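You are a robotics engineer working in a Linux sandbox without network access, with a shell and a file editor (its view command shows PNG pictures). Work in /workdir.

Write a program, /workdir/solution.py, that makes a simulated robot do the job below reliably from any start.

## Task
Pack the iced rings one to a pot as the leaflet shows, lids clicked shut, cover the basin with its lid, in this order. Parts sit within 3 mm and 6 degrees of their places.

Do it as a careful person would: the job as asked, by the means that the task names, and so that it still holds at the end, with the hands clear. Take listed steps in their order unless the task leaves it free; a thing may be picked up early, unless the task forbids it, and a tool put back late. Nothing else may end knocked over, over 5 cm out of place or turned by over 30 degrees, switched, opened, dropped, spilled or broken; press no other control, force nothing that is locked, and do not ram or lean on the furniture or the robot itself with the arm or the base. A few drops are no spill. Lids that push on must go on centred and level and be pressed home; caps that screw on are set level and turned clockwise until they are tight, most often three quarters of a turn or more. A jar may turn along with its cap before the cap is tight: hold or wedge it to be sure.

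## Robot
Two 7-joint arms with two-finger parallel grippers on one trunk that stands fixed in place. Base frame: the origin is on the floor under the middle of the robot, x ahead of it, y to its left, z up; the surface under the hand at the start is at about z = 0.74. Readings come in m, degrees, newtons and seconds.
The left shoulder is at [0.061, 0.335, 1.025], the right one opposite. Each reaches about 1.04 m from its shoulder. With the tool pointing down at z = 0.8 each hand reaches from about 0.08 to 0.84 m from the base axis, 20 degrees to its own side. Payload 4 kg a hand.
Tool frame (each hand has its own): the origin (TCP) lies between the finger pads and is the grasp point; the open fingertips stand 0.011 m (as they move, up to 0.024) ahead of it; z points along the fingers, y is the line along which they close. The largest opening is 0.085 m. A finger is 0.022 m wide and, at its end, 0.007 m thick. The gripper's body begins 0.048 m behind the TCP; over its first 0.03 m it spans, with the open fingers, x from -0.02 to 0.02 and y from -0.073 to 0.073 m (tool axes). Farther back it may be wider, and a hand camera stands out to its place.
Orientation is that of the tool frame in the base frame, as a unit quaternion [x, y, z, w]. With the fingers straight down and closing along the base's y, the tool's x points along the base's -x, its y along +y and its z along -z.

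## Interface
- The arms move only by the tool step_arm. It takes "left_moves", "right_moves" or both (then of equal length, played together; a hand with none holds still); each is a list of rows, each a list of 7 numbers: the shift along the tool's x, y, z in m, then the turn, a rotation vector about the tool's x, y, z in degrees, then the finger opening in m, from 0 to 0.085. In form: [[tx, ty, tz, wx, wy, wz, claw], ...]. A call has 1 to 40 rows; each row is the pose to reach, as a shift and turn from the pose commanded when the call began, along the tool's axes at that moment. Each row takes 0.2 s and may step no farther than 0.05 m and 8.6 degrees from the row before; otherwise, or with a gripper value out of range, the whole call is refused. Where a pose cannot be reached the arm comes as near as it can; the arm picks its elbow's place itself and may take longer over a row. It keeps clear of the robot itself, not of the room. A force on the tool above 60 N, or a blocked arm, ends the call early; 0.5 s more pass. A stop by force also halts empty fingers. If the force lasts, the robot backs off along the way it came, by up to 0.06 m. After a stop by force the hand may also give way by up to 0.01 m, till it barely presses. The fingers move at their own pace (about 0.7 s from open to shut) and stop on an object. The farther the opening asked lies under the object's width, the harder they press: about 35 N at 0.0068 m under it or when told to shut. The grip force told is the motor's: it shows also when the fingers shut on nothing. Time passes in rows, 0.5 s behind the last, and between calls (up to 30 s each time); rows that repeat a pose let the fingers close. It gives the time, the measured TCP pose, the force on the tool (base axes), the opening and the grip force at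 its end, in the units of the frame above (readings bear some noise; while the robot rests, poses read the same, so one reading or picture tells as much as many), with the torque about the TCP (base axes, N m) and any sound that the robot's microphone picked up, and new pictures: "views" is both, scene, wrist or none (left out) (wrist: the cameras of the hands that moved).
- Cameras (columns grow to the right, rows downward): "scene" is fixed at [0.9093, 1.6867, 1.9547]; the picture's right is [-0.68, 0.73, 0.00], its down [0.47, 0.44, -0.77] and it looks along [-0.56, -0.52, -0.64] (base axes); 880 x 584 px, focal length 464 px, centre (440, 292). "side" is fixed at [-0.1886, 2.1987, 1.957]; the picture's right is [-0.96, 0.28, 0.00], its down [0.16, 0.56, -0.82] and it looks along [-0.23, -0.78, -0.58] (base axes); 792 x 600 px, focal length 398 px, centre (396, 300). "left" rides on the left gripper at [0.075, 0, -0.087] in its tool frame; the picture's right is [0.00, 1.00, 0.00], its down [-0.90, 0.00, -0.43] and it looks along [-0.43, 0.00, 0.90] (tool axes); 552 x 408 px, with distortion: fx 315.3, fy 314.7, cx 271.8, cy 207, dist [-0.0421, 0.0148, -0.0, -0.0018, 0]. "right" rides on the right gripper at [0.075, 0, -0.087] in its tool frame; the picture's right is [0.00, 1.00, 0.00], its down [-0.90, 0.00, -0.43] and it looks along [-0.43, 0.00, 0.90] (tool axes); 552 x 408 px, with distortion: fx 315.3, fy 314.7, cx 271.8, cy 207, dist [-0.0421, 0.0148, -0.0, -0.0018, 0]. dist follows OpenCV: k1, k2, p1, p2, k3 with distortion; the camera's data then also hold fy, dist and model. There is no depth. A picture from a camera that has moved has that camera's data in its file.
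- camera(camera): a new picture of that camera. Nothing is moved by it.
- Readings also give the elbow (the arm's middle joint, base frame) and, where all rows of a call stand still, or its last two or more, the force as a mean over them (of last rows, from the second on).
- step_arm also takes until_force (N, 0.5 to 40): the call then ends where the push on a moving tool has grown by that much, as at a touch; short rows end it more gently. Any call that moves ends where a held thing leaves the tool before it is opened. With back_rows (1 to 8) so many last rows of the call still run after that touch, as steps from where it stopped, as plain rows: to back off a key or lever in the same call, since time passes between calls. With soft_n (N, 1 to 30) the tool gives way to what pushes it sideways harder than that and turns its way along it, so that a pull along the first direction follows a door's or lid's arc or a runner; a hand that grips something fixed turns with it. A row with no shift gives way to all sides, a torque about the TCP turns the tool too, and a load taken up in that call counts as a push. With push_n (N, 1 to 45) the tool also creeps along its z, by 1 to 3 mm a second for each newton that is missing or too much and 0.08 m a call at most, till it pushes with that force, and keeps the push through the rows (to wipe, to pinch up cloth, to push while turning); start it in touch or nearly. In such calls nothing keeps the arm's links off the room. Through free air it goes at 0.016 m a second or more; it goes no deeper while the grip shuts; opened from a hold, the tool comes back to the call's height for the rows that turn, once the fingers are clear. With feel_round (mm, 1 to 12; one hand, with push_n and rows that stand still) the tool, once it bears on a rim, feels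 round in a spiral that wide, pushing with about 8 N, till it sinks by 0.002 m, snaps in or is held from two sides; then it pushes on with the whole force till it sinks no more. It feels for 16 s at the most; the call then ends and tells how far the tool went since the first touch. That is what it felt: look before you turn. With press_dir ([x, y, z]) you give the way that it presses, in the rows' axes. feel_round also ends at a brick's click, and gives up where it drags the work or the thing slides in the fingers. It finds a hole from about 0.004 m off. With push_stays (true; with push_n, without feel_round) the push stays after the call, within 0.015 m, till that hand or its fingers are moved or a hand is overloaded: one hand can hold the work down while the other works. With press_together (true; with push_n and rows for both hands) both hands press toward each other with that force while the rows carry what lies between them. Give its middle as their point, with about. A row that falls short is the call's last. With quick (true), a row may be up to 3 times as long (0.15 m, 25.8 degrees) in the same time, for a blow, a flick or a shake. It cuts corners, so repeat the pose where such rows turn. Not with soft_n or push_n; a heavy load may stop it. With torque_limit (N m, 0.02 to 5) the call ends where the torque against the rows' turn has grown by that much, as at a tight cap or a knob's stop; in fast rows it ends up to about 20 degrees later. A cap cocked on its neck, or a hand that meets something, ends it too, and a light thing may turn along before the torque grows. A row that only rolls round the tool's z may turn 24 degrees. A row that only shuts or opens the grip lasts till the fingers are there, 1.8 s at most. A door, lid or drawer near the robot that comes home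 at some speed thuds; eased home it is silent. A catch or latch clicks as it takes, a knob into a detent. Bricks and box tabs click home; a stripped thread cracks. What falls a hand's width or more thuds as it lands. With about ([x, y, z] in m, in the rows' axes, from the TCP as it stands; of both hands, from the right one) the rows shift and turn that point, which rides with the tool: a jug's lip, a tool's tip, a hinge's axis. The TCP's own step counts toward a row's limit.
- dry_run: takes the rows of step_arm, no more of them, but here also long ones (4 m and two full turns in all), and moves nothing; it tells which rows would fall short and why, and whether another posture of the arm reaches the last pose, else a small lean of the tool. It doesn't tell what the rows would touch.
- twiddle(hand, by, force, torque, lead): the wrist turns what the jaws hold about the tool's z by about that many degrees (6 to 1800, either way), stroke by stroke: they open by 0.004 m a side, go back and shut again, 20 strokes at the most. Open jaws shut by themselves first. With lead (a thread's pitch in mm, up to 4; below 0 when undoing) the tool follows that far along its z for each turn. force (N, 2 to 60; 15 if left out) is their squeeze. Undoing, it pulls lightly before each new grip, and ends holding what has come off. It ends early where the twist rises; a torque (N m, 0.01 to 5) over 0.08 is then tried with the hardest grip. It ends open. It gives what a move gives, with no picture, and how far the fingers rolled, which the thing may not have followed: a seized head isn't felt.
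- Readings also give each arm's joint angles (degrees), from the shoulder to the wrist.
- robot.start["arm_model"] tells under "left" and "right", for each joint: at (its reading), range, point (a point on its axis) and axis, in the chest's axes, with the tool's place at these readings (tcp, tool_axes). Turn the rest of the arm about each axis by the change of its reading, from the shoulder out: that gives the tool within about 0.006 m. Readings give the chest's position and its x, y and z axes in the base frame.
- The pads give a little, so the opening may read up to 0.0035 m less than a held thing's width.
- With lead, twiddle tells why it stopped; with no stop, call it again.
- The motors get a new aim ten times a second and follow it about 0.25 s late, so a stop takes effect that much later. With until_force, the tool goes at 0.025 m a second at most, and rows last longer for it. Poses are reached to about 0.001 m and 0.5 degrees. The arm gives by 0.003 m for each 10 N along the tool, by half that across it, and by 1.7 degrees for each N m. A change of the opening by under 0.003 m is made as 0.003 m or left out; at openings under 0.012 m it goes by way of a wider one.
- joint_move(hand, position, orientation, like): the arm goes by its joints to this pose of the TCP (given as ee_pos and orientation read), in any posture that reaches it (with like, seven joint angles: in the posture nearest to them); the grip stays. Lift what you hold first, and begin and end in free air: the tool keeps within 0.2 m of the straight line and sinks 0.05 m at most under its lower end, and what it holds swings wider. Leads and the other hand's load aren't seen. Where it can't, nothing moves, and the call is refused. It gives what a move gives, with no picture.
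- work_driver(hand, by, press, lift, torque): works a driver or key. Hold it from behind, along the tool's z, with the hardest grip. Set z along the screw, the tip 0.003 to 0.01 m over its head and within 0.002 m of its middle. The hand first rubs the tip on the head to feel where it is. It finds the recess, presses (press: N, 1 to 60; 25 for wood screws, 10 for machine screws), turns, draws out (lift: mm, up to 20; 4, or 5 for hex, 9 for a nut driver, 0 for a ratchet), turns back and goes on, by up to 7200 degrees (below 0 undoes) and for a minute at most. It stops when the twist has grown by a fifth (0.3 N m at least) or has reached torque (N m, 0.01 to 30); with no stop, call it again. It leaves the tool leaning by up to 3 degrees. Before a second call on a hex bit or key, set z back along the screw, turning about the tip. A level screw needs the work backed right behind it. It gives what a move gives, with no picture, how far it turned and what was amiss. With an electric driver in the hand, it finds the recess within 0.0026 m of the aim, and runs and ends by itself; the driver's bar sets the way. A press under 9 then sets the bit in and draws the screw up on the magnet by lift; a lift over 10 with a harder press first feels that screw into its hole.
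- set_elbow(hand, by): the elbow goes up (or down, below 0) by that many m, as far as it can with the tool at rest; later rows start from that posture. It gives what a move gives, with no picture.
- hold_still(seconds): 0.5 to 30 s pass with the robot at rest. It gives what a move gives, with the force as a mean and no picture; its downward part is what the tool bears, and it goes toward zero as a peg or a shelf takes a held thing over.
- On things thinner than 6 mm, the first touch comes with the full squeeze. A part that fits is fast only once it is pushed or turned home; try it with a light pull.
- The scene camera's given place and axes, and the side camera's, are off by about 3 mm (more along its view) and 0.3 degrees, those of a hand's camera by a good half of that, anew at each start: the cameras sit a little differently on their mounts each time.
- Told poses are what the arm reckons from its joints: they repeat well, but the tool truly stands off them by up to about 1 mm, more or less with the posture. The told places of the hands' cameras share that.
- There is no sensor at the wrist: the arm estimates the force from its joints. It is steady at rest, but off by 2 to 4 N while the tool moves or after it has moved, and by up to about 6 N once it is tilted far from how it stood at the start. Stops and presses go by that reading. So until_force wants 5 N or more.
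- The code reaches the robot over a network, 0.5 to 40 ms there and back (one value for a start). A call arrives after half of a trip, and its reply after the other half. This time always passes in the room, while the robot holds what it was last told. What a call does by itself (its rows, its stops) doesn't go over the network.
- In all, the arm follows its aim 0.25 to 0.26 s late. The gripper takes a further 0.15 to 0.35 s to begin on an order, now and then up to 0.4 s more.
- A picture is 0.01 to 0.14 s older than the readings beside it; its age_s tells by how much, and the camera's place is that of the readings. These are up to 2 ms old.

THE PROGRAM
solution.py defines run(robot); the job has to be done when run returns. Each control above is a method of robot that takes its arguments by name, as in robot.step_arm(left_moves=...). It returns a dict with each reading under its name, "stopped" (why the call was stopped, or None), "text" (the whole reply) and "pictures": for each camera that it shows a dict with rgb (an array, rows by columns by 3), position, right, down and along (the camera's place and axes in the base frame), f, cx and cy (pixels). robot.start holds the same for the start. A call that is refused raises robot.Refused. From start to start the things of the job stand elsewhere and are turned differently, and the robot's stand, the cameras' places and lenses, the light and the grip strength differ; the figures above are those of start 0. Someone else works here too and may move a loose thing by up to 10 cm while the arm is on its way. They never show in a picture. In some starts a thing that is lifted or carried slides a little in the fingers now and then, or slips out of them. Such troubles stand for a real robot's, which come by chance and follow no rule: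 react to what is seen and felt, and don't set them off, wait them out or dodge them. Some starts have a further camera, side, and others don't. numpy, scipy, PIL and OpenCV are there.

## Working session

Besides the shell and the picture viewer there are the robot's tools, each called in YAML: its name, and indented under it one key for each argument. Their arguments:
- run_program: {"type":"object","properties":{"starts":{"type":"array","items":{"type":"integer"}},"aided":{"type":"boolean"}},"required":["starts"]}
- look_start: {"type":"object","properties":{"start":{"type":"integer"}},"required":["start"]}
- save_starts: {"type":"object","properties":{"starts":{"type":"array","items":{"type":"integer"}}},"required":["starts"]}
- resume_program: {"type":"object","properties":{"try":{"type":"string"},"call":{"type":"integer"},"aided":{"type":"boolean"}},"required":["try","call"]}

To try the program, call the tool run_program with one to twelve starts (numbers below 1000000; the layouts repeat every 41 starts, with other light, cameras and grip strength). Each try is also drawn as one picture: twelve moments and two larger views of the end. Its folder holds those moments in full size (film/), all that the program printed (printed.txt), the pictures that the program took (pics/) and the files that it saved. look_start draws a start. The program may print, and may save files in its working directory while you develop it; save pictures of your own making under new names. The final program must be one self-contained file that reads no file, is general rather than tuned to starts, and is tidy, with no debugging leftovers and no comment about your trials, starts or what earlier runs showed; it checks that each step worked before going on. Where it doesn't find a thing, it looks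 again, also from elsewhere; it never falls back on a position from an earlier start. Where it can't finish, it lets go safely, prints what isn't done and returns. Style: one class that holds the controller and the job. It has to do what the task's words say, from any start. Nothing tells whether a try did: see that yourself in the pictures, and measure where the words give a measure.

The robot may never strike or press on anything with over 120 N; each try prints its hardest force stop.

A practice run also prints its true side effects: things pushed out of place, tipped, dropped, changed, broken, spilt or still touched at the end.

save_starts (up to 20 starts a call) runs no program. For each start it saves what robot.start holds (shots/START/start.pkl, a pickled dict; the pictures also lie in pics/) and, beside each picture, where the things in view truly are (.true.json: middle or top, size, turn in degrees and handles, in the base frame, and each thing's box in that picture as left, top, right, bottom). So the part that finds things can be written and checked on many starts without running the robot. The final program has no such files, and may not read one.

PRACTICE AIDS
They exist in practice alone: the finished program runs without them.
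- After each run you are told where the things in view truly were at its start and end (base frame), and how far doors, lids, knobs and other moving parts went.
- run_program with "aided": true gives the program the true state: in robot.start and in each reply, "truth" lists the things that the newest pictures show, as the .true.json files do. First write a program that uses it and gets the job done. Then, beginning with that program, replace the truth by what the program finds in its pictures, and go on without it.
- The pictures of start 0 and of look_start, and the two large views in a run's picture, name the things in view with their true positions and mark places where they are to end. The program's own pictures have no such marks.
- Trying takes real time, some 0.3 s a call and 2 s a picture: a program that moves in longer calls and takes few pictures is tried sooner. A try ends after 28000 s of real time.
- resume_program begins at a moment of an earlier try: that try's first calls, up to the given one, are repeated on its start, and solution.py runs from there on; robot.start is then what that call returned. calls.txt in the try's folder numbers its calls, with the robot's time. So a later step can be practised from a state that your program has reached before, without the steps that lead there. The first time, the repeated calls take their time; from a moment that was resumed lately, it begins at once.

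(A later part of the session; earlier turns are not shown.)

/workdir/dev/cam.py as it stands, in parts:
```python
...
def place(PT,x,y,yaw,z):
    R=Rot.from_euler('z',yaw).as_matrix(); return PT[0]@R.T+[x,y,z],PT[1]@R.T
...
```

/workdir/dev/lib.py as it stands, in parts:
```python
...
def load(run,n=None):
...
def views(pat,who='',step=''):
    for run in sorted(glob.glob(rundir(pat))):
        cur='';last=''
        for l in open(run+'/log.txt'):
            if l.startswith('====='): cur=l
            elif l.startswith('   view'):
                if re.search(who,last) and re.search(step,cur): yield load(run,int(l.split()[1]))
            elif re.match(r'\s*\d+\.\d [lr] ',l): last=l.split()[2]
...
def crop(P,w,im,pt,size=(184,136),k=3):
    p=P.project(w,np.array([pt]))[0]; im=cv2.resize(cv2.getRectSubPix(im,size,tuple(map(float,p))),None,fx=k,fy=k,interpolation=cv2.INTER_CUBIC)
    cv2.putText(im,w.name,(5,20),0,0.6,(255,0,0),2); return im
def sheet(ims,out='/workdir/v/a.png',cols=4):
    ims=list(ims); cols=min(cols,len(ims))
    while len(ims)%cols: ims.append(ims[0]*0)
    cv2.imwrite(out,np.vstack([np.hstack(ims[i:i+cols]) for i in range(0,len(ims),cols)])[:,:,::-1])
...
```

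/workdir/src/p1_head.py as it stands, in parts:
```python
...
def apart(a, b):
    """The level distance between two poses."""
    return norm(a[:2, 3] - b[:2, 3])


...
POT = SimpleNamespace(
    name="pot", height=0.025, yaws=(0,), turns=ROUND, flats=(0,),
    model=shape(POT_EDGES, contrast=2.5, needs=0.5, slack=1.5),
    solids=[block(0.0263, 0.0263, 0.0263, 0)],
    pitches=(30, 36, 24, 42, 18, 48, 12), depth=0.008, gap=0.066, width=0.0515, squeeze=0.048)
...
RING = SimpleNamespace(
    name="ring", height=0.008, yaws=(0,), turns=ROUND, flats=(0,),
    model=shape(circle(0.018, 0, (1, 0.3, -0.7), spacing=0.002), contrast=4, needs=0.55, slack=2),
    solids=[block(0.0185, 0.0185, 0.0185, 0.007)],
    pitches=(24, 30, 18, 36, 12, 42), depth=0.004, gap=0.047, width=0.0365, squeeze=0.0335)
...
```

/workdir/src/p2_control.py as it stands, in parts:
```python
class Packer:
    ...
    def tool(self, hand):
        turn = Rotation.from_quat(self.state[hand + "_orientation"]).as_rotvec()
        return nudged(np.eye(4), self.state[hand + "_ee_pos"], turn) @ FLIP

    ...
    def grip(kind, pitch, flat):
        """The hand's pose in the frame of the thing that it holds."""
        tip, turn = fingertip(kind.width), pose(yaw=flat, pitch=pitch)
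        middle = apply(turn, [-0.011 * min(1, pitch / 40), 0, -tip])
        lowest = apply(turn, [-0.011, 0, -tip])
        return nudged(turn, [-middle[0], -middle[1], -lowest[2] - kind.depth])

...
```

run_program:
  starts: [0]
  aided: true

```text
start 0: the program ran to its end; ended at 572 s after 182 calls; force stops 0; side effects: none; picture: runs/013_start0/film.png
truly, at the start (base frame, m): filling board middle [0.67, 0.081, 0.748], turned -92.0 degrees; biscuit pot middle [0.424, -0.135, 0.756], turned -88.0 degrees; iced ring middle [0.552, 0.472, 0.75], turned 143.0 degrees; biscuit pot middle [0.427, -0.221, 0.756], turned -88.0 degrees; iced ring middle [0.663, 0.519, 0.75], turned -167.0 degrees; biscuit pot middle [0.43, -0.307, 0.756], turned -88.0 degrees; iced ring middle [0.584, 0.514, 0.75], turned -117.0 degrees; biscuit pot middle [0.503, -0.132, 0.756], turned -88.0 degrees; iced ring middle [0.569, 0.395, 0.75], turned -67.0 degrees; biscuit pot middle [0.506, -0.218, 0.756], turned -88.0 degrees; iced ring middle [0.615, 0.555, 0.75], turned -17.0 degrees; biscuit pot middle [0.509, -0.304, 0.756], turned -88.0 degrees; iced ring middle [0.6, 0.436, 0.75], turned 33.0 degrees; flavour sign middle [0.727, -0.211, 0.774], turned -88.0 degrees; pot lid middle [0.582, -0.13, 0.752], turned -88.0 degrees; pot lid middle [0.585, -0.216, 0.752], turned -88.0 degrees
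truly, at the end (base frame, m): filling board middle [0.67, 0.081, 0.748], turned -92.0 degrees; biscuit pot middle [0.623, 0.164, 0.759], turned -101.0 degrees; iced ring middle [0.703, 0.162, 0.758], turned 158.0 degrees; biscuit pot middle [0.62, 0.084, 0.759], turned -21.0 degrees; iced ring middle [0.7, 0.08, 0.773], turned 160.0 degrees; biscuit pot middle [0.617, 0.004, 0.759], turned -60.0 degrees; iced ring middle [0.695, -0.002, 0.758], turned -118.0 degrees; biscuit pot middle [0.703, 0.16, 0.759], turned -70.0 degrees; iced ring middle [0.624, 0.164, 0.758], turned -113.0 degrees; biscuit pot middle [0.7, 0.08, 0.759], turned -61.0 degrees; iced ring middle [0.62, 0.087, 0.758], turned -122.0 degrees; biscuit pot middle [0.697, 0.001, 0.759], turned -41.0 degrees; iced ring middle [0.699, 0.081, 0.758], turned 12.0 degrees; flavour sign middle [0.727, -0.211, 0.774], turned -88.0 degrees; pot lid middle [0.582, -0.13, 0.752], turned -88.0 degrees; pot lid middle [0.585, -0.216, 0.752], turned -88.0 degrees
fill pot 2: the ring is not in its pot
fill pot 6: no green ring is to be seen
fill pot 6: no green ring is to be seen
fill pot 6: no green ring is to be seen
fill pot 6: no green ring is to be seen
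fill pot 6: no green ring is to be seen
Not done: fill pot 6, shut pot 1, shut pot 2, shut pot 3, shut pot 4, shut pot 5, shut pot 6, set the sign up, cover the basin.
```

```bash
cd /workdir && grep -E "=====|plan|fit RING.* (take|line_up|set_ring)|fit (EMPTY_)?POT (take|line_up|set_pot|see_pot)|!!!" runs/013_start0/log.txt | cut -c1-150 | sed -n '/set pot 1/,/fill pot 6/p' | sed 's/  */ /g'; cat > dev/t8.py <<'E'
exec(open('/workdir/dev/lib.py').read())
ims=[]
for P,w in views('013_start0','line_up>lower|release','fill'):
    T=(w.tool@P.load.held) if P.load else w.tool@inv(P.grip(RING,24,0))
    pot=min([t for t in P.things if t.kind is POT],key=lambda t:apart(t.place,T))
    ims.append(crop(P,w,w.rgb,T[:3,3] if P.load else pot.place[:3,3],(130,130),3.3))
sheet(ims,cols=4)
E
python3 dev/t8.py
```

```text
===== set pot 1 46
 plan right pot [ 0.503 -0.132] yaw 20 pitch 30 clear 14.3 t 0.0
 fit POT take ok sup 0.87 sh 1.00 [ 0.5036 -0.1319 0.769 ] y-0.0 d [-0. -0.1 0. ] err [0.6 0.1] top 0.769 tilt 0
 fit EMPTY_POT line_up ok sup 0.61 sh 0.82 [0.7028 0.1604 0.79 ] y37.7 d [-0.1 0.3 0. ] 
 fit EMPTY_POT set_pot ok sup 0.82 sh 1.00 [0.703 0.1599 0.772 ] y-2.3 d [-0.3 -0.3 0. ] 
===== set pot 2 69
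 plan right pot [ 0.505 -0.218] yaw 10 pitch 30 clear 19.3 t 0.0
 fit POT take ok sup 0.86 sh 1.00 [ 0.5067 -0.2179 0.769 ] y-0.0 d [0.1 0. 0. ] err [0.7 0.1] top 0.769 tilt 0
 fit EMPTY_POT line_up ok sup 0.67 sh 0.82 [0.6992 0.0803 0.7898] y37.7 d [-0.5 -0.5 0. ] 
 fit EMPTY_POT set_pot ok sup 0.83 sh 1.00 [0.7002 0.0804 0.772 ] y-2.4 d [0.4 0.3 0. ] 
===== set pot 3 91
 plan right pot [ 0.509 -0.304] yaw -20 pitch 30 clear 15.4 t 0.1
 fit POT take ok sup 0.74 sh 1.00 [ 0.5096 -0.3041 0.769 ] y-0.0 d [ 0.4 -0. 0. ] err [ 0.6 -0.1] top 0.769 tilt 0
 fit EMPTY_POT line_up ok sup 0.62 sh 0.82 [ 0.6962 -0.0003 0.7898] y27.7 d [-0.4 -0.6 0. ] 
 fit EMPTY_POT set_pot ok sup 0.84 sh 1.00 [0.6969 0.0006 0.772 ] y-2.3 d [0.1 0.3 0. ] 
===== set pot 4 113
 plan right pot [ 0.425 -0.135] yaw 50 pitch 24 clear 19.8 t 0.1
 fit POT take ok sup 0.84 sh 1.00 [ 0.4247 -0.1344 0.769 ] y-0.0 d [ 0.3 -0.2 0. ] err [0.7 0.6] top 0.769 tilt 0
 fit EMPTY_POT line_up ok sup 0.63 sh 0.82 [0.6234 0.163 0.7897] y37.9 d [ 0.1 -0.5 0. ] 
 fit EMPTY_POT set_pot ok sup 0.78 sh 1.00 [0.6229 0.164 0.772 ] y-2.3 d [-0.4 0.5 0. ] 
===== set pot 5 138
 plan right pot [ 0.427 -0.22 ] yaw -30 pitch 30 clear 19.4 t 0.1
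 fit POT take ok sup 0.83 sh 1.00 [ 0.4275 -0.221 0.769 ] y-0.0 d [ 0.1 -0.2 0. ] err [0.5 0. ] top 0.769 tilt 0
 fit EMPTY_POT line_up ok sup 0.54 sh 0.83 [0.6203 0.083 0.7899] y37.6 d [ 0.4 -0.7 0. ] 
 fit EMPTY_POT set_pot ok sup 0.74 sh 1.00 [0.6193 0.0838 0.772 ] y-2.4 d [-0.7 0.5 0. ] 
===== set pot 6 171
 plan right pot [ 0.43 -0.307] yaw -0 pitch 12 clear 13.6 t 0.1
 fit POT take ok sup 0.74 sh 1.00 [ 0.4306 -0.3067 0.769 ] y-0.0 d [ 0. -0.3 0. ] err [0.6 0.3] top 0.769 tilt 0
 fit EMPTY_POT line_up ok sup 0.64 sh 0.80 [0.6162 0.0034 0.7902] y27.8 d [-0.5 -0.6 0. ] 
 fit EMPTY_POT set_pot ok sup 0.76 sh 1.00 [0.6167 0.0044 0.772 ] y-2.4 d [-0.1 0.6 0. ] 
===== fill pot 1 204
 plan left ring [0.552 0.47 ] yaw -30 pitch 24 clear 2.4 t 0.2
 fit RING take ok sup 0.79 sh 1.00 [0.5527 0.4702 0.751 ] y-0.0 d [ 0.5 -0.4 0. ] err [ 0.7 -1.8] top 0.758 tilt 0
 fit POT see_pot ok sup 0.61 sh 1.00 [0.7032 0.1578 0.772 ] y-2.5 d [-0. -0.1 0. ] err [ 0.2 -2.2] top 0.772 tilt 0
 fit RING_IN_POT line_up ok sup 0.88 sh 0.75 [0.7018 0.1565 0.7857] y-12.5 d [-1.7 -1.4 0. ] err [-0.2 -1.5] top 0.793 tilt 1
 fit POT see_pot ok sup 0.98 sh 1.00 [0.7029 0.1587 0.772 ] y-2.4 d [-0.4 0.8 0. ] err [-0.1 -1.3] top 0.772 tilt 0
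 fit RING_IN_POT set_ring ok sup 0.88 sh 1.00 [0.703 0.1617 0.759 ] y-2.4 d [0.1 3. 0. ] err [-0. -0.3] top 0.766 tilt 0
===== fill pot 2 231
 plan left ring [0.6 0.435] yaw -0 pitch 42 clear 5.1 t 0.1
 fit RING take ok sup 0.82 sh 1.00 [0.6005 0.435 0.751 ] y-0.0 d [0. 0.1 0. ] err [ 0.5 -1. ] top 0.758 tilt 0
 fit POT see_pot ok sup 0.67 sh 1.00 [0.6998 0.0782 0.772 ] y-2.5 d [-1. -0. 0.] err [-0.2 -1.8] top 0.772 tilt 0
 fit RING_IN_POT line_up ok sup 0.73 sh 0.79 [0.7007 0.0746 0.7858] y-22.5 d [ 1.3 -3.2 0. ] err [ 1.7 -3.4] top 0.793 tilt 0
 fit POT see_pot ok sup 0.66 sh 0.99 [0.7004 0.0783 0.772 ] y-2.4 d [ 0.4 -0.1 0. ] err [ 0.4 -1.7] top 0.772 tilt 0
 fit RING_IN_POT set_ring NO sup 0.48 sh 1.00 [0.7038 0.0775 0.759 ] y-2.4 d [ 3.5 -0.8 0. ] err [ 5.8 -3.5] top 0.766 tilt 0
!!!! RuntimeError('the ring is not in its pot')
 plan left ring [0.665 0.518] yaw 20 pitch 36 clear 1.5 t 0.2
 fit RING take ok sup 0.80 sh 1.00 [0.6627 0.5186 0.751 ] y-0.0 d [-0.3 0.5 0. ] err [-0.3 -0.4] top 0.758 tilt 0
 fit POT see_pot ok sup 0.50 sh 1.00 [0.7004 0.0782 0.772 ] y-2.4 d [ 0.2 -0.1 0. ] err [ 0.4 -1.8] top 0.772 tilt 0
 fit RING_IN_POT line_up ok sup 0.78 sh 0.73 [0.7014 0.0776 0.7861] y-12.2 d [ 0.6 -0.7 0. ] err [ 0.4 -0.4] top 0.793 tilt 0
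 fit POT see_pot ok sup 0.77 sh 1.00 [0.7003 0.0788 0.772 ] y-2.4 d [-0.4 0.4 0. ] err [ 0.3 -1.2] top 0.772 tilt 0
 fit RING_IN_POT set_ring ok sup 0.54 sh 1.00 [0.7011 0.0824 0.759 ] y-2.4 d [0.8 3.5 0. ] err [2.1 1.4] top 0.766 tilt 0
===== fill pot 3 279
 plan left ring [0.584 0.513] yaw -30 pitch 24 clear 3.0 t 0.2
 fit RING take ok sup 0.89 sh 1.00 [0.5831 0.5121 0.751 ] y-0.0 d [-0.2 -0.1 0. ] err [-0.9 -1.9] top 0.758 tilt 0
 fit POT see_pot ok sup 0.61 sh 1.00 [ 0.6966 -0.0011 0.772 ] y-2.4 d [-0.1 0.2 0. ] err [-0.4 -2.1] top 0.772 tilt 0
 fit RING_IN_POT line_up ok sup 0.91 sh 0.77 [ 0.6943 -0.0024 0.7855] y-32.4 d [-1.9 -1.3 0. ] err [-0.7 -1.4] top 0.792 tilt 0
 fit POT see_pot ok sup 0.90 sh 1.00 [ 0.6961 -0.0012 0.772 ] y-2.5 d [-0.3 -0.4 0. ] err [-0.9 -2.2] top 0.772 tilt 0
 fit RING_IN_POT set_ring ok sup 0.84 sh 1.00 [ 0.6938 -0.0036 0.759 ] y-2.5 d [-2.3 -2.4 0. ] err [-1.2 -1.6] top 0.766 tilt 0
===== fill pot 4 312
 plan left ring [0.569 0.392] yaw 30 pitch 18 clear -1.0 t 0.2
 fit RING take ok sup 0.84 sh 1.00 [0.5692 0.3925 0.751 ] y-0.0 d [ 0. -0.3 0. ] err [ 0.2 -2.5] top 0.758 tilt 0
 fit POT see_pot ok sup 0.66 sh 1.00 [0.6234 0.1619 0.772 ] y-2.5 d [ 0. -0.1 0. ] err [ 0.4 -2.1] top 0.772 tilt 0
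 fit RING_IN_POT line_up ok sup 0.95 sh 0.73 [0.6241 0.1597 0.7861] y-12.5 d [ 0.7 -2.3 0. ] err [ 0.1 -2.3] top 0.793 tilt 0
 fit POT see_pot ok sup 0.80 sh 1.00 [0.623 0.1623 0.772 ] y-2.5 d [-0.6 0.4 0. ] err [ 0. -1.7] top 0.772 tilt 0
 fit RING_IN_POT set_ring ok sup 0.91 sh 1.00 [0.6235 0.1628 0.759 ] y-2.5 d [0.5 0.5 0. ] err [-0.5 -1.2] top 0.766 tilt 0
===== fill pot 5 335
 plan left ring [0.615 0.554] yaw 80 pitch 36 clear 2.5 t 0.2
 fit RING take ok sup 0.96 sh 1.00 [0.6154 0.5548 0.751 ] y-0.0 d [0.4 0. 0. ] err [ 0.4 -0.2] top 0.758 tilt 0
 fit POT see_pot ok sup 0.57 sh 1.00 [0.6195 0.0818 0.772 ] y-2.5 d [-0.1 -0.1 0. ] err [-0.5 -2.2] top 0.772 tilt 0
 fit RING_IN_POT line_up ok sup 0.98 sh 0.75 [0.6212 0.0792 0.7862] y-22.5 d [ 1.4 -2.2 0. ] err [ 1.2 -1.8] top 0.793 tilt 1
 fit POT see_pot ok sup 0.88 sh 1.00 [0.6198 0.082 0.772 ] y-2.4 d [0. 0.1 0. ] err [-0.2 -2. ] top 0.772 tilt 0
 fit RING_IN_POT set_ring ok sup 0.91 sh 1.00 [0.6204 0.0856 0.759 ] y-2.4 d [0.5 3.6 0. ] err [ 0.4 -1.4] top 0.766 tilt 0
===== fill pot 6 360
```

View /workdir/v/a.png

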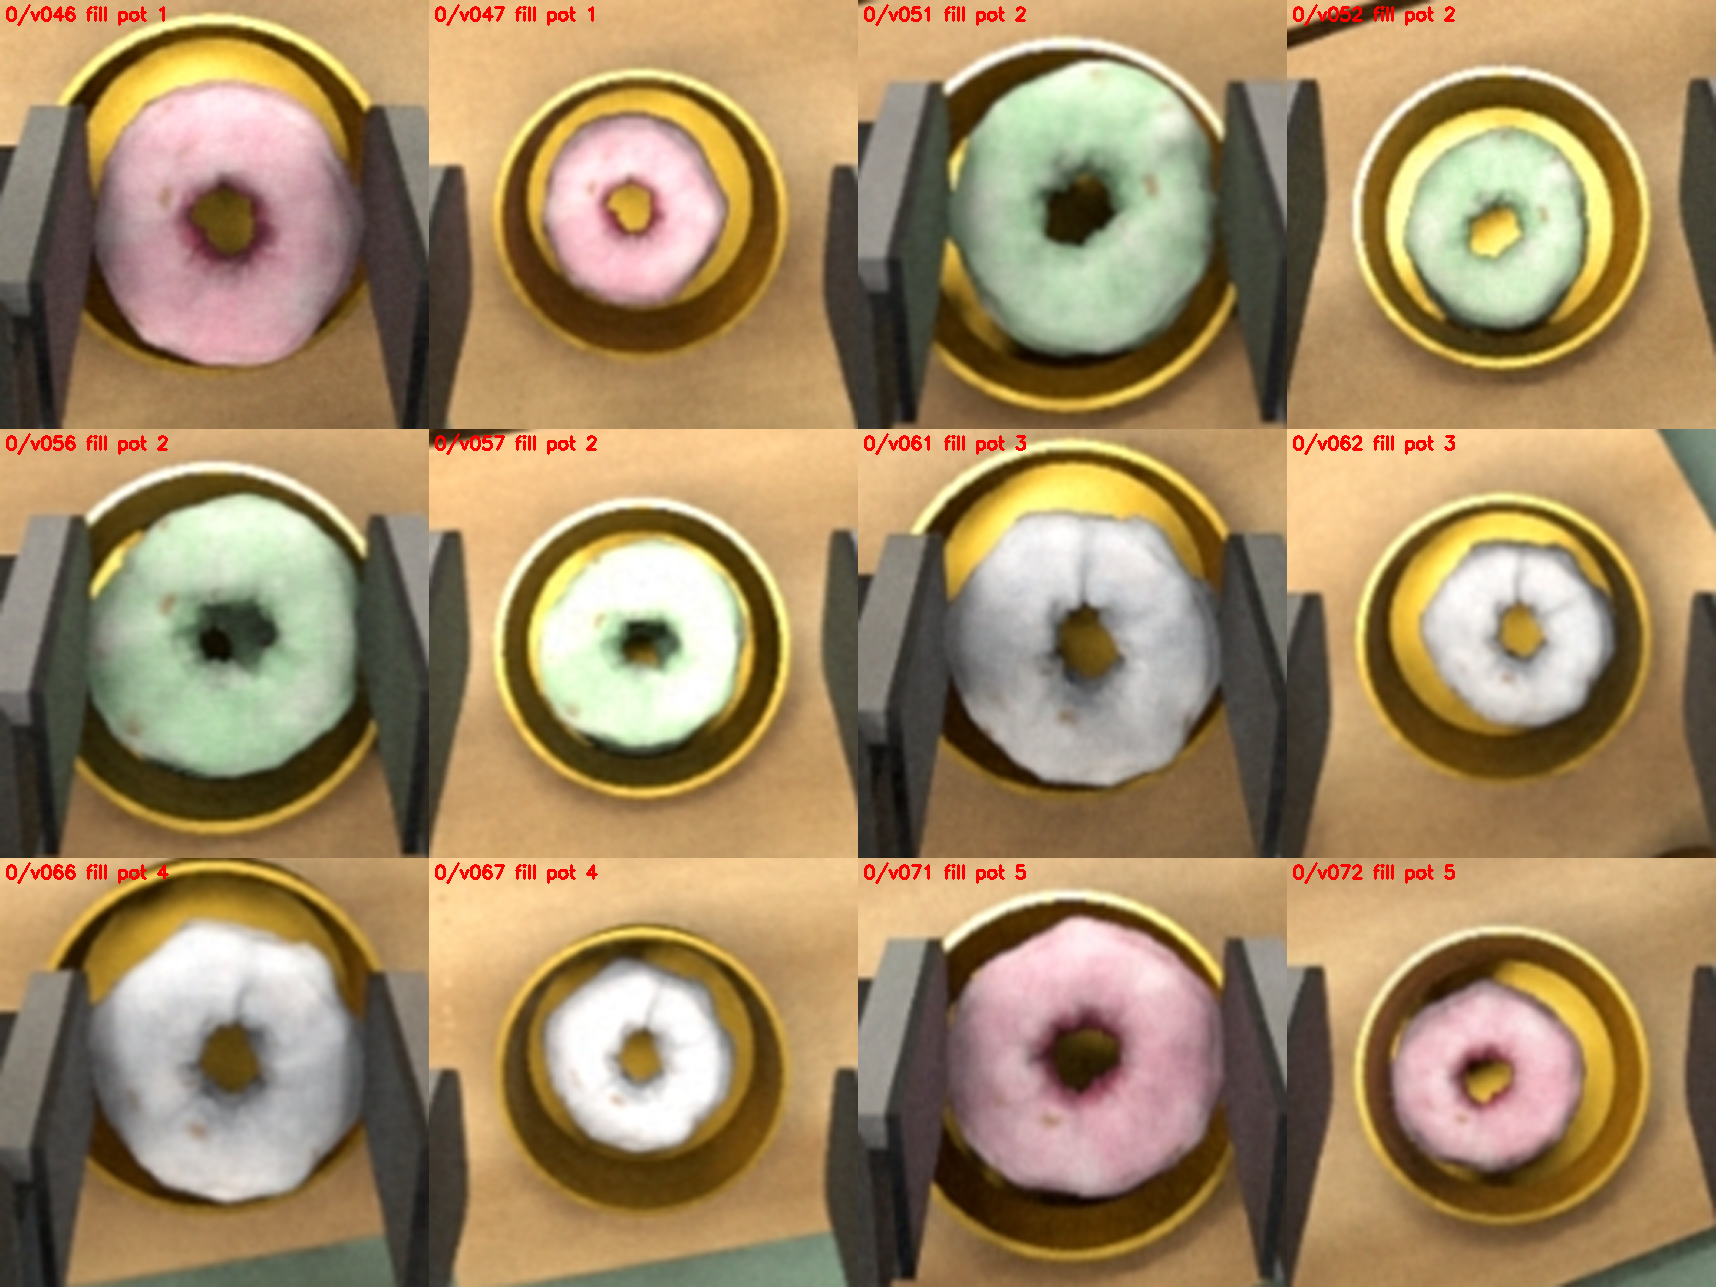

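```bash
cd /workdir; wc -l src/*.py dev/*.py; cat src/p1_head.py src/p2_control.py
```

```text
   197 src/p1_head.py
   192 src/p2_control.py
   132 src/p3_vision.py
   157 src/p4_find.py
   256 src/p5_job.py
     8 dev/across.py
    54 dev/base.py
    64 dev/cam.py
   934 dev/clean.py
    15 dev/e1.py
    23 dev/e2.py
    45 dev/e3.py
    10 dev/e4.py
    45 dev/e5.py
    11 dev/ed.py
    10 dev/grid.py
    40 dev/kin.py
    61 dev/lib.py
     5 dev/m1.py
    48 dev/m2.py
    15 dev/m3.py
    25 dev/m4.py
     6 dev/m5.py
    40 dev/m6.py
    60 dev/off.py
    79 dev/old_p1.py
   127 dev/old_p3.py
     8 dev/see.py
    13 dev/sheet.py
    39 dev/survey.py
    18 dev/t1.py
     8 dev/t2.py
    27 dev/t3.py
    14 dev/t4.py
    47 dev/t5.py
    49 dev/t5b.py
    15 dev/t6.py
    16 dev/t7.py
     7 dev/t8.py
    61 dev/wrap.py
  2981 total
"""Packs the iced rings into lidded pots on the filling board, sets the sign up and covers the basin.

Everything is located with the two hand cameras, by fitting the things' edges to the pictures.
Poses are 4 x 4 matrices in the base frame; lengths are in metres and angles in degrees.
A hand's pose has its origin at the TCP, x towards the camera and z from the fingers to the wrist.
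"""
import itertools
from functools import partial
from types import SimpleNamespace

import cv2
import numpy as np
from numpy.linalg import inv, norm
from scipy.optimize import least_squares
from scipy.spatial.transform import Rotation

UP = np.array([0.0, 0.0, 1.0])


def pose(position=(0, 0, 0), yaw=0.0, pitch=0.0):
    matrix = np.eye(4)
    matrix[:3, :3] = Rotation.from_euler("ZY", [yaw, -pitch], degrees=True).as_matrix()
    matrix[:3, 3] = position
    return matrix


def nudged(matrix, shift, turn=(0, 0, 0)):
    """The pose shifted, and turned about its own origin by a rotation vector, both in outer axes."""
    result = matrix.copy()
    result[:3, 3] += shift
    result[:3, :3] = Rotation.from_rotvec(turn).as_matrix() @ matrix[:3, :3]
    return result


def change(start, goal):
    """The shift and the turn that nudge one pose to another."""
    return goal[:3, 3] - start[:3, 3], Rotation.from_matrix(goal[:3, :3] @ start[:3, :3].T).as_rotvec()


def apply(matrix, points):
    return np.asarray(points, float) @ matrix[:3, :3].T + matrix[:3, 3]


def yaw_of(matrix):
    return np.degrees(np.arctan2(-matrix[0, 1], matrix[1, 1]))


def apart(a, b):
    """The level distance between two poses."""
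    return norm(a[:2, 3] - b[:2, 3])


def loop(half_x, half_y, radius, z, colour, at=(0, 0), foot=(0, 0), spacing=0.003):
    """Edge points round a level rounded rectangle, in which the colour mix is higher than outside.

    foot (outwards, upwards) leads to the lower edge of the wall, which is the outline where the wall shows.
    Each row holds point, outward normal, colour mix and foot point.
    """
    rows = []
    for quarter in range(4):
        a, b = (half_x, half_y) if quarter % 2 == 0 else (half_y, half_x)
        count = int(2 * (b - radius) / spacing)
        part = [(a, (b - radius) * (2 * (i + 0.5) / count - 1), 1, 0) for i in range(count)]
        count = int(np.pi / 2 * radius / spacing)
        for angle in (np.arange(count) + 0.5) / max(count, 1) * np.pi / 2:
            c, s = np.cos(angle), np.sin(angle)
            part.append((a - radius + radius * c, b - radius + radius * s, c, s))
        turn = pose(yaw=90 * quarter)[:3, :3]
        for x, y, c, s in part:
            point, normal = turn @ [x, y, z] + [*at, 0], turn @ [c, s, 0]
            rows.append([*point, *normal, *colour, *(point + foot[0] * normal + foot[1] * UP)])
    return np.array(rows)


def circle(radius, z, colour, at=(0, 0), foot=(0, 0), spacing=0.003):
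    return loop(radius, radius, radius, z, colour, at, foot, spacing)


def sides(rows):
    """A loop's far, left, near and right side."""
    quarter = np.rint(np.arctan2(rows[:, 4], rows[:, 3]) / (np.pi / 2)) % 4
    return [rows[quarter == index] for index in range(4)]


def shape(*parts, contrast, needs, slack=1.0):
    """Edges to fit: the least step that counts, the share of each part to be found, and within how many pixels."""
    rows = np.vstack(parts)
    return SimpleNamespace(points=rows[:, :3], normals=rows[:, 3:6], colours=rows[:, 6:9], feet=rows[:, 9:],
                           part=np.repeat(np.arange(len(parts)), [len(part) for part in parts]),
                           contrast=contrast, needs=needs, slack=slack)


def block(half_x, half_y, radius, top, wall=None):
    """An upright prism on a rounded rectangle, or the wall of that thickness round it."""
    return SimpleNamespace(half=np.array([half_x, half_y]), radius=radius, top=top, wall=wall)


def outside(solid, points):
    """How far points lie outside a block, sideways; below 0 within it."""
    corner = np.abs(points[..., :2]) - solid.half + solid.radius
    distance = norm(np.maximum(corner, 0), axis=-1) + np.minimum(corner.max(-1), 0) - solid.radius
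    return distance if solid.wall is None else np.maximum(-distance, distance - solid.wall)


def fingertip(opening):
    """How far the fingertips stand ahead of the TCP."""
    return 0.011 + 0.055 * (np.sqrt(1 - ((opening / 2 - 0.007) / 0.055) ** 2) - 0.766)


def gripper(opening):
    """The corners of the gripper's convex parts: pad, link and knuckle on either side."""
    half, tip = opening / 2, fingertip(opening)
    parts = [(0.011, [(half + y, z - tip) for y in (0, 0.007) for z in (0, 0.038)]),
             (0.0135, [(half + y, z - tip) for y, z in ((0, 0.04), (0.013, 0.035), (0.032, 0.047), (0.032, 0.056))]),
             (0.02, [(half + 0.002, 0.04 - tip), (half + 0.014, 0.044 - tip), (0.012, 0.06), (0.07, 0.055)])]
    return [np.array([(x, side * y, z) for x in (-width, width) for y, z in outline])
            for width, outline in parts for side in (-1, 1)]


# The robot and the table.
FLIP = np.diag([1.0, -1.0, -1.0, 1.0])
SHOULDER = {"left": np.array([0.061, 0.335, 1.025]), "right": np.array([0.061, -0.335, 1.025])}
REST = {"left": pose((0.46, 0.40, 1.09), 0, 10), "right": pose((0.46, -0.22, 1.09), 0, 10)}
POSTURE = [0, 15, 0, 100, 0, 55, 0]
WRIST = np.array([0, 0, 0.3095])
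UPPER_ARM, FOREARM = 0.4208, 0.3143
REACH = (0.29, 0.725)
CAMERA, SIGHT = np.array([0.075, 0, 0.087]), np.array([-0.43, 0, -0.903])
OPEN = 0.085
TABLE = 0.74
HEADROOM = 0.818

# The leaflet: the wells in the board's frame, with the ring that each is to get, and the sign's slot.
WELLS = [(x, y) for x in (0.03, -0.05) for y in (0.08, 0, -0.08)]
ICING = ["pink", "green", "white", "white", "pink", "green"]
WELL_DEPTH = 0.010
SLOT = (0.078, 0)

# Colour mixes (red, green, blue) that set a thing off from what lies round it.
WOOD, DARK, AMBER, CREAM = (1, -0.3, -0.4), (-0.6, -0.4, 0), (0.45, 0, -1), (0.7, 0.5, -0.2)

BOARD_EDGES = sides(loop(0.092, 0.125, 0, 0, WOOD, spacing=0.005))
SLOT_EDGES = loop(0.0019, 0.0355, 0, 0, DARK, at=SLOT)
WELL_EDGES = [circle(0.0255, 0, DARK, at=well, spacing=0.004) for well in WELLS]
SIGN_EDGES = sides(loop(0.0015, 0.035, 0, 0, CREAM, spacing=0.001))
POT_EDGES = np.vstack([circle(0.0261, 0, AMBER, foot=(-0.0035, -0.025)), circle(0.0249, 0, (-0.3, -0.7, 0))])
ROUND = range(0, 360, 10)

# The kinds of things. height: of the origin over what the thing stands on; floor: height of what it offers
# to stand on, from its origin; yaws: how it may lie; turns: those that leave it the same; flats: the ways
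# that the fingers fit it; depth: of the fingertips under the origin; gap, width, squeeze: finger openings.
BOARD = SimpleNamespace(
    name="board", height=0.017, floor=0, yaws=range(-30, 31, 3), solids=[block(0.092, 0.125, 0, 0)])
TRAY = SimpleNamespace(
    name="tray", height=0.010, floor=-0.006, yaws=range(-30, 31, 3),
    model=shape(loop(0.190, 0.139, 0.0106, 0, (0.6, -1, 0), spacing=0.006), contrast=2, needs=0.4, slack=1.5),
    solids=[block(0.182, 0.131, 0.004, 0.002, wall=0.008)])
BASIN = SimpleNamespace(
    name="basin", height=0.0564, floor=-0.0534, yaws=range(0, 180, 3),
    model=shape(*sides(loop(0.1382, 0.0867, 0.0213, 0, (0, -0.5, -0.5), spacing=0.005)),
                contrast=2, needs=0.5, slack=1.5),
    solids=[block(0.126, 0.078, 0.02, 0.002, wall=0.03), block(0.119, 0.073, 0.02, -0.010, wall=0.01),
            block(0.113, 0.068, 0.02, -0.024, wall=0.01), block(0.106, 0.064, 0.015, -0.038, wall=0.01)])
COVER = SimpleNamespace(
    name="basin lid", height=0.0044, yaws=range(0, 180, 3), turns=(0, 180), flats=(0, 60, 120),
    model=shape(*sides(loop(0.1345, 0.0835, 0.0206, 0, (-1, 0, 1), spacing=0.005)),
                contrast=4, needs=0.5, slack=2),
    solids=[block(0.1345, 0.0835, 0.02, 0.008), block(0.11, 0.06, 0.02, 0.024), block(0.013, 0.013, 0.013, 0.043)],
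    pitches=(12, 4, 20, 28), depth=-0.027, gap=0.045, width=0.023, squeeze=0.017)
SIGN = SimpleNamespace(
    name="sign", height=0.060, yaws=range(-30, 31, 3), turns=(0,), flats=(0,),
    model=shape(*SIGN_EDGES, contrast=3, needs=0.6), solids=[block(0.002, 0.035, 0, 0)],
    pitches=(52, 47, 57, 62), depth=0.030, gap=OPEN, width=0.070, squeeze=0.0665)
POT = SimpleNamespace(
    name="pot", height=0.025, yaws=(0,), turns=ROUND, flats=(0,),
    model=shape(POT_EDGES, contrast=2.5, needs=0.5, slack=1.5),
    solids=[block(0.0263, 0.0263, 0.0263, 0)],
    pitches=(30, 36, 24, 42, 18, 48, 12), depth=0.008, gap=0.066, width=0.0515, squeeze=0.048)
LID = SimpleNamespace(
    name="lid", height=0.016, yaws=(0,), turns=ROUND, flats=(0,),
    model=shape(circle(0.0258, 0, (0.33, 0.33, 0.33), foot=(0.001, -0.012)), contrast=1, needs=0.5, slack=2),
    solids=[block(0.0295, 0.0295, 0.0295, 0)],
    pitches=(36, 30, 42, 24, 48), depth=0.012, gap=0.070, width=0.0592, squeeze=0.054)
RING = SimpleNamespace(
    name="ring", height=0.008, yaws=(0,), turns=ROUND, flats=(0,),
    model=shape(circle(0.018, 0, (1, 0.3, -0.7), spacing=0.002), contrast=4, needs=0.55, slack=2),
    solids=[block(0.0185, 0.0185, 0.0185, 0.007)],
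    pitches=(24, 30, 18, 36, 12, 42), depth=0.004, gap=0.047, width=0.0365, squeeze=0.0335)

# How things look over the board.
EMPTY_POT = shape(np.vstack([POT_EDGES, circle(0.0225, -0.0225, (-0.65, 1, 0))]), contrast=1.5, needs=0.45, slack=1.5)
RING_IN_POT = shape(circle(0.018, 0, (0.2, 0, 0.8), spacing=0.002), contrast=4, needs=0.5, slack=2.5)
LID_ON_POT = shape(circle(0.0268, 0, (-0.7, 0, 1)), contrast=1, needs=0.4, slack=2)
SIGN_IN_HAND = shape(*SIGN_EDGES[1:], sides(loop(0.0015, 0.035, 0, -0.06, (-1, 0, 1), spacing=0.002))[2],
                     contrast=3, needs=0.5)


class Packer:
    """The controller and the job."""

    def __init__(self, robot):
        self.robot = robot
        self.state = robot.start
        self.aim = {hand: self.tool(hand) for hand in SHOULDER}
        self.opening = dict.fromkeys(SHOULDER, OPEN)
        self.mount = dict.fromkeys(SHOULDER, np.eye(4))
        self.busy = None
        self.load = None
        self.things = []
        self.board = self.tray = self.basin = self.cover = None
        self.rightmost = -0.37
        self.setbacks = 0
        self.chance = np.random.default_rng(0)

    # ------------------------------------------------------------------ moving

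    def tool(self, hand):
        turn = Rotation.from_quat(self.state[hand + "_orientation"]).as_rotvec()
        return nudged(np.eye(4), self.state[hand + "_ee_pos"], turn) @ FLIP

    @staticmethod
    def within_reach(hand, tool):
        """The pose, shifted level as far as the wrist needs it."""
        arm = apply(tool, WRIST) - SHOULDER[hand]
        length = np.sqrt(max(np.clip(norm(arm), *REACH) ** 2 - arm[2] ** 2, 0))
        return nudged(tool, [*(arm[:2] * (length / norm(arm[:2]) - 1)), 0])

    @staticmethod
    def elbow(hand, tool):
        """Where the elbow lies when it is in one plane with the shoulder and the hand's axis."""
        arm = apply(tool, WRIST) - SHOULDER[hand]
        along, out = arm / norm(arm), np.cross(arm, np.cross(tool[:3, 2], arm))
        length = (UPPER_ARM ** 2 - FOREARM ** 2 + arm @ arm) / (2 * norm(arm))
        return SHOULDER[hand] + length * along + np.sqrt(UPPER_ARM ** 2 - length ** 2) * out / norm(out)

    def move(self, hand, *way, opening=None, look=False, stride=0.04, settle=3, **options):
        """Leads the hand through the poses, easing in and out of each; returns the view at the end if asked."""
        self.opening[hand] = self.opening[hand] if opening is None else opening
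        poses, start = [], self.aim[hand]
        for goal in way:
            shift, turn = change(start, goal)
            count = int(np.ceil(np.pi / 2 * max(norm(shift) / stride, np.degrees(norm(turn)) / 8) - 0.01))
            shares = (1 - np.cos(np.pi * np.arange(1, count + 1) / max(count, 1))) / 2
            poses += [self.within_reach(hand, nudged(start, share * shift, share * turn)) for share in shares]
            start = goal
        poses += [poses[-1] if poses else self.aim[hand]] * settle
        while poses:
            rows, poses = poses[:40], poses[40:]
            self.play(hand, rows, views="wrist" if look and not poses else "none", **options)
            if self.state["stopped"]:
                break
        if look:
            picture = self.state["pictures"].get(hand) or self.robot.camera(camera=hand)["pictures"][hand]
            return self.make_view(hand, picture)
        return None

    def play(self, hand, poses, **options):
        """Sends one call of rows, keeps track of the commanded pose and checks that all went as asked."""
        axes = (self.aim[hand] @ FLIP)[:3, :3]
        steps = [change(self.aim[hand], goal) for goal in poses]
        rows = [[*map(float, shift @ axes), *map(float, np.degrees(turn @ axes)), float(self.opening[hand])]
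                for shift, turn in steps]
        self.state = self.robot.step_arm(**{hand + "_moves": rows}, **options)
        shift, turn = change(poses[-1], self.tool(hand))
        trust = 1 if self.state["stopped"] or norm(shift) > 0.002 else 0.4
        self.aim[hand] = nudged(poses[-1], trust * shift, trust * turn)
        if self.load and self.state[hand + "_finger_force"] < 1.5:
            self.load = None
            raise RuntimeError("the load has left the fingers")
        if "out of reach" in self.state["text"]:
            raise RuntimeError(f"the {hand} hand fell short")
        if self.state["stopped"] and "as much as was asked" not in self.state["stopped"]:
            raise RuntimeError(f"the {hand} hand was stopped")

    def lower(self, hand, goal, look=False, force=7, stride=0.006):
        """Moves level to the goal and then down to it, but stops at a touch."""
        above = nudged(goal, (self.aim[hand][2, 3] - goal[2, 3]) * UP)
        return self.move(hand, above, goal, look=look, stride=stride, until_force=force)

    def short_of(self, hand, goal):
        return self.tool(hand)[2, 3] - goal[2, 3]

    def rise(self, hand, by, **options):
        return self.move(hand, nudged(self.aim[hand], by * UP), stride=0.02, **options)

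    def travel(self, hand, goal, **options):
        """Takes the hand up and over everything, to the goal or, if that is low, to the place above it."""
        if self.busy not in (None, hand):
            self.park()
        self.busy = hand
        hang = 0.03
        if self.load:
            tool = self.aim[hand]
            hang = tool[2, 3] - (tool @ self.load.held)[2, 3] + self.load.thing.kind.height
        way = [nudged(end, max(0, HEADROOM + hang - end[2, 3]) * UP) for end in (self.aim[hand], goal)]
        return self.move(hand, *way, settle=4, **options)

    def park(self):
        if self.busy:
            self.travel(self.busy, REST[self.busy])
            if self.wound_up(self.busy):
                self.unfold(self.busy)
            self.busy = None

    def wound_up(self, hand):
        joints = np.abs(self.state[hand + "_joint angles"])
        return joints[4] > 80 or joints[6] > 125 or joints[2] > 125

    def unfold(self, hand):
        """Brings the arm, from free air, to its rest pose in the posture that it works in."""
        goal = REST[hand] @ FLIP
        self.state = self.robot.joint_move(hand=hand, position=goal[:3, 3].tolist(), like=POSTURE,
                                           orientation=Rotation.from_matrix(goal[:3, :3]).as_quat().tolist())
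        self.aim[hand] = self.tool(hand)

    @staticmethod
    def bearing(hand, point):
        return np.degrees(np.arctan2(*(point - SHOULDER[hand])[1::-1]))

    def overlook(self, hand, point, distance, yaw=0.0, pitch=25.5):
        """A view of the point, with the point clear above the fingers in the picture."""
        turn = pose(yaw=yaw, pitch=pitch)
        camera = CAMERA + distance * SIGHT + [0.1 * distance, 0, 0]
        return self.travel(hand, nudged(turn, point - apply(turn, camera)), opening=OPEN, look=True)

    # ------------------------------------------------------------------ planning grips

    @staticmethod
    def grip(kind, pitch, flat):
        """The hand's pose in the frame of the thing that it holds."""
        tip, turn = fingertip(kind.width), pose(yaw=flat, pitch=pitch)
        middle = apply(turn, [-0.011 * min(1, pitch / 40), 0, -tip])
        lowest = apply(turn, [-0.011, 0, -tip])
        return nudged(turn, [-middle[0], -middle[1], -lowest[2] - kind.depth])

    def clearance(self, tools, opening, ignore):
        """For each pose, the least distance between the gripper and the known things."""
        points = [a + share * (b - a) for part in gripper(opening) for a, b in itertools.combinations(part, 2)
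                  if a[0] == b[0] or a[1] == b[1] for share in (0, 0.33, 0.67, 1)]
        points += [(0.04 * np.cos(a), 0.04 * np.sin(a), z) for a in np.radians(ROUND[::2]) for z in (0.075, 0.1)]
        points = np.unique(np.round(points, 5), axis=0)
        points = np.array([apply(tool, points) for tool in tools])
        least = np.full(len(tools), 0.02)
        for thing in self.things:
            if thing is ignore or apart(thing.place, tools[0]) > 0.14 + norm(thing.kind.solids[0].half):
                continue
            local = apply(inv(thing.place), points)
            for solid in thing.kind.solids:
                aside, above = outside(solid, local), local[..., 2] - solid.top
                gap = np.hypot(np.maximum(aside, 0), np.maximum(above, 0)) + np.minimum(np.maximum(aside, above), 0)
                least = np.minimum(least, gap.min(1))
        return least

    def best_turn(self, hand, thing, place, grip):
        """The cost and the pose of the easiest way to hold a thing at that place."""
        options = []
        for turn in thing.kind.turns:
            turned = place @ pose(yaw=turn)
            tool = turned @ grip
            wrist = apply(tool, WRIST)
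            twist = (yaw_of(tool) - self.bearing(hand, place[:3, 3]) + 180) % 360 - 180
            if (REACH[0] + 0.01 < norm(wrist - SHOULDER[hand]) < REACH[1] - 0.012 and abs(twist) < 85
                    and min(wrist[1], self.elbow(hand, tool)[1]) > self.rightmost):
                options.append((twist, turned, tool))
        if not options:
            return np.inf, None
        twists, places, tools = zip(*options)
        tightness = np.maximum(0.007 - self.clearance(tools, thing.kind.gap, thing), 0)
        costs = (np.array(twists) / 40) ** 2 + (tightness / 0.002) ** 2
        costs += 0.5 * self.setbacks * self.chance.random(len(costs))
        return costs.min(), places[costs.argmin()]

    def plan(self, things, goal, usual_hand):
        """Chooses the thing, the hand and the grip with which one of the things gets to the goal most easily."""
        kind, best, least = things[0].kind, None, np.inf
        for hand, (rank, pitch), flat in itertools.product(
                sorted(SHOULDER, key=lambda hand: hand != usual_hand), enumerate(kind.pitches), kind.flats):
            grip, cost = self.grip(kind, pitch, flat), 0.3 * rank + 8 * (hand != usual_hand)
            if cost < least:
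                cost += self.best_turn(hand, things[0], goal, grip)[0]
            for thing in things:
                if cost < least:
                    more, place = self.best_turn(hand, thing, thing.place, grip)
                    if cost + more < least:
                        best, least = SimpleNamespace(thing=thing, hand=hand, grip=grip, place=place), cost + more
        if best is None:
            raise RuntimeError(f"no hand reaches both the {kind.name} and its place")
        return best
```

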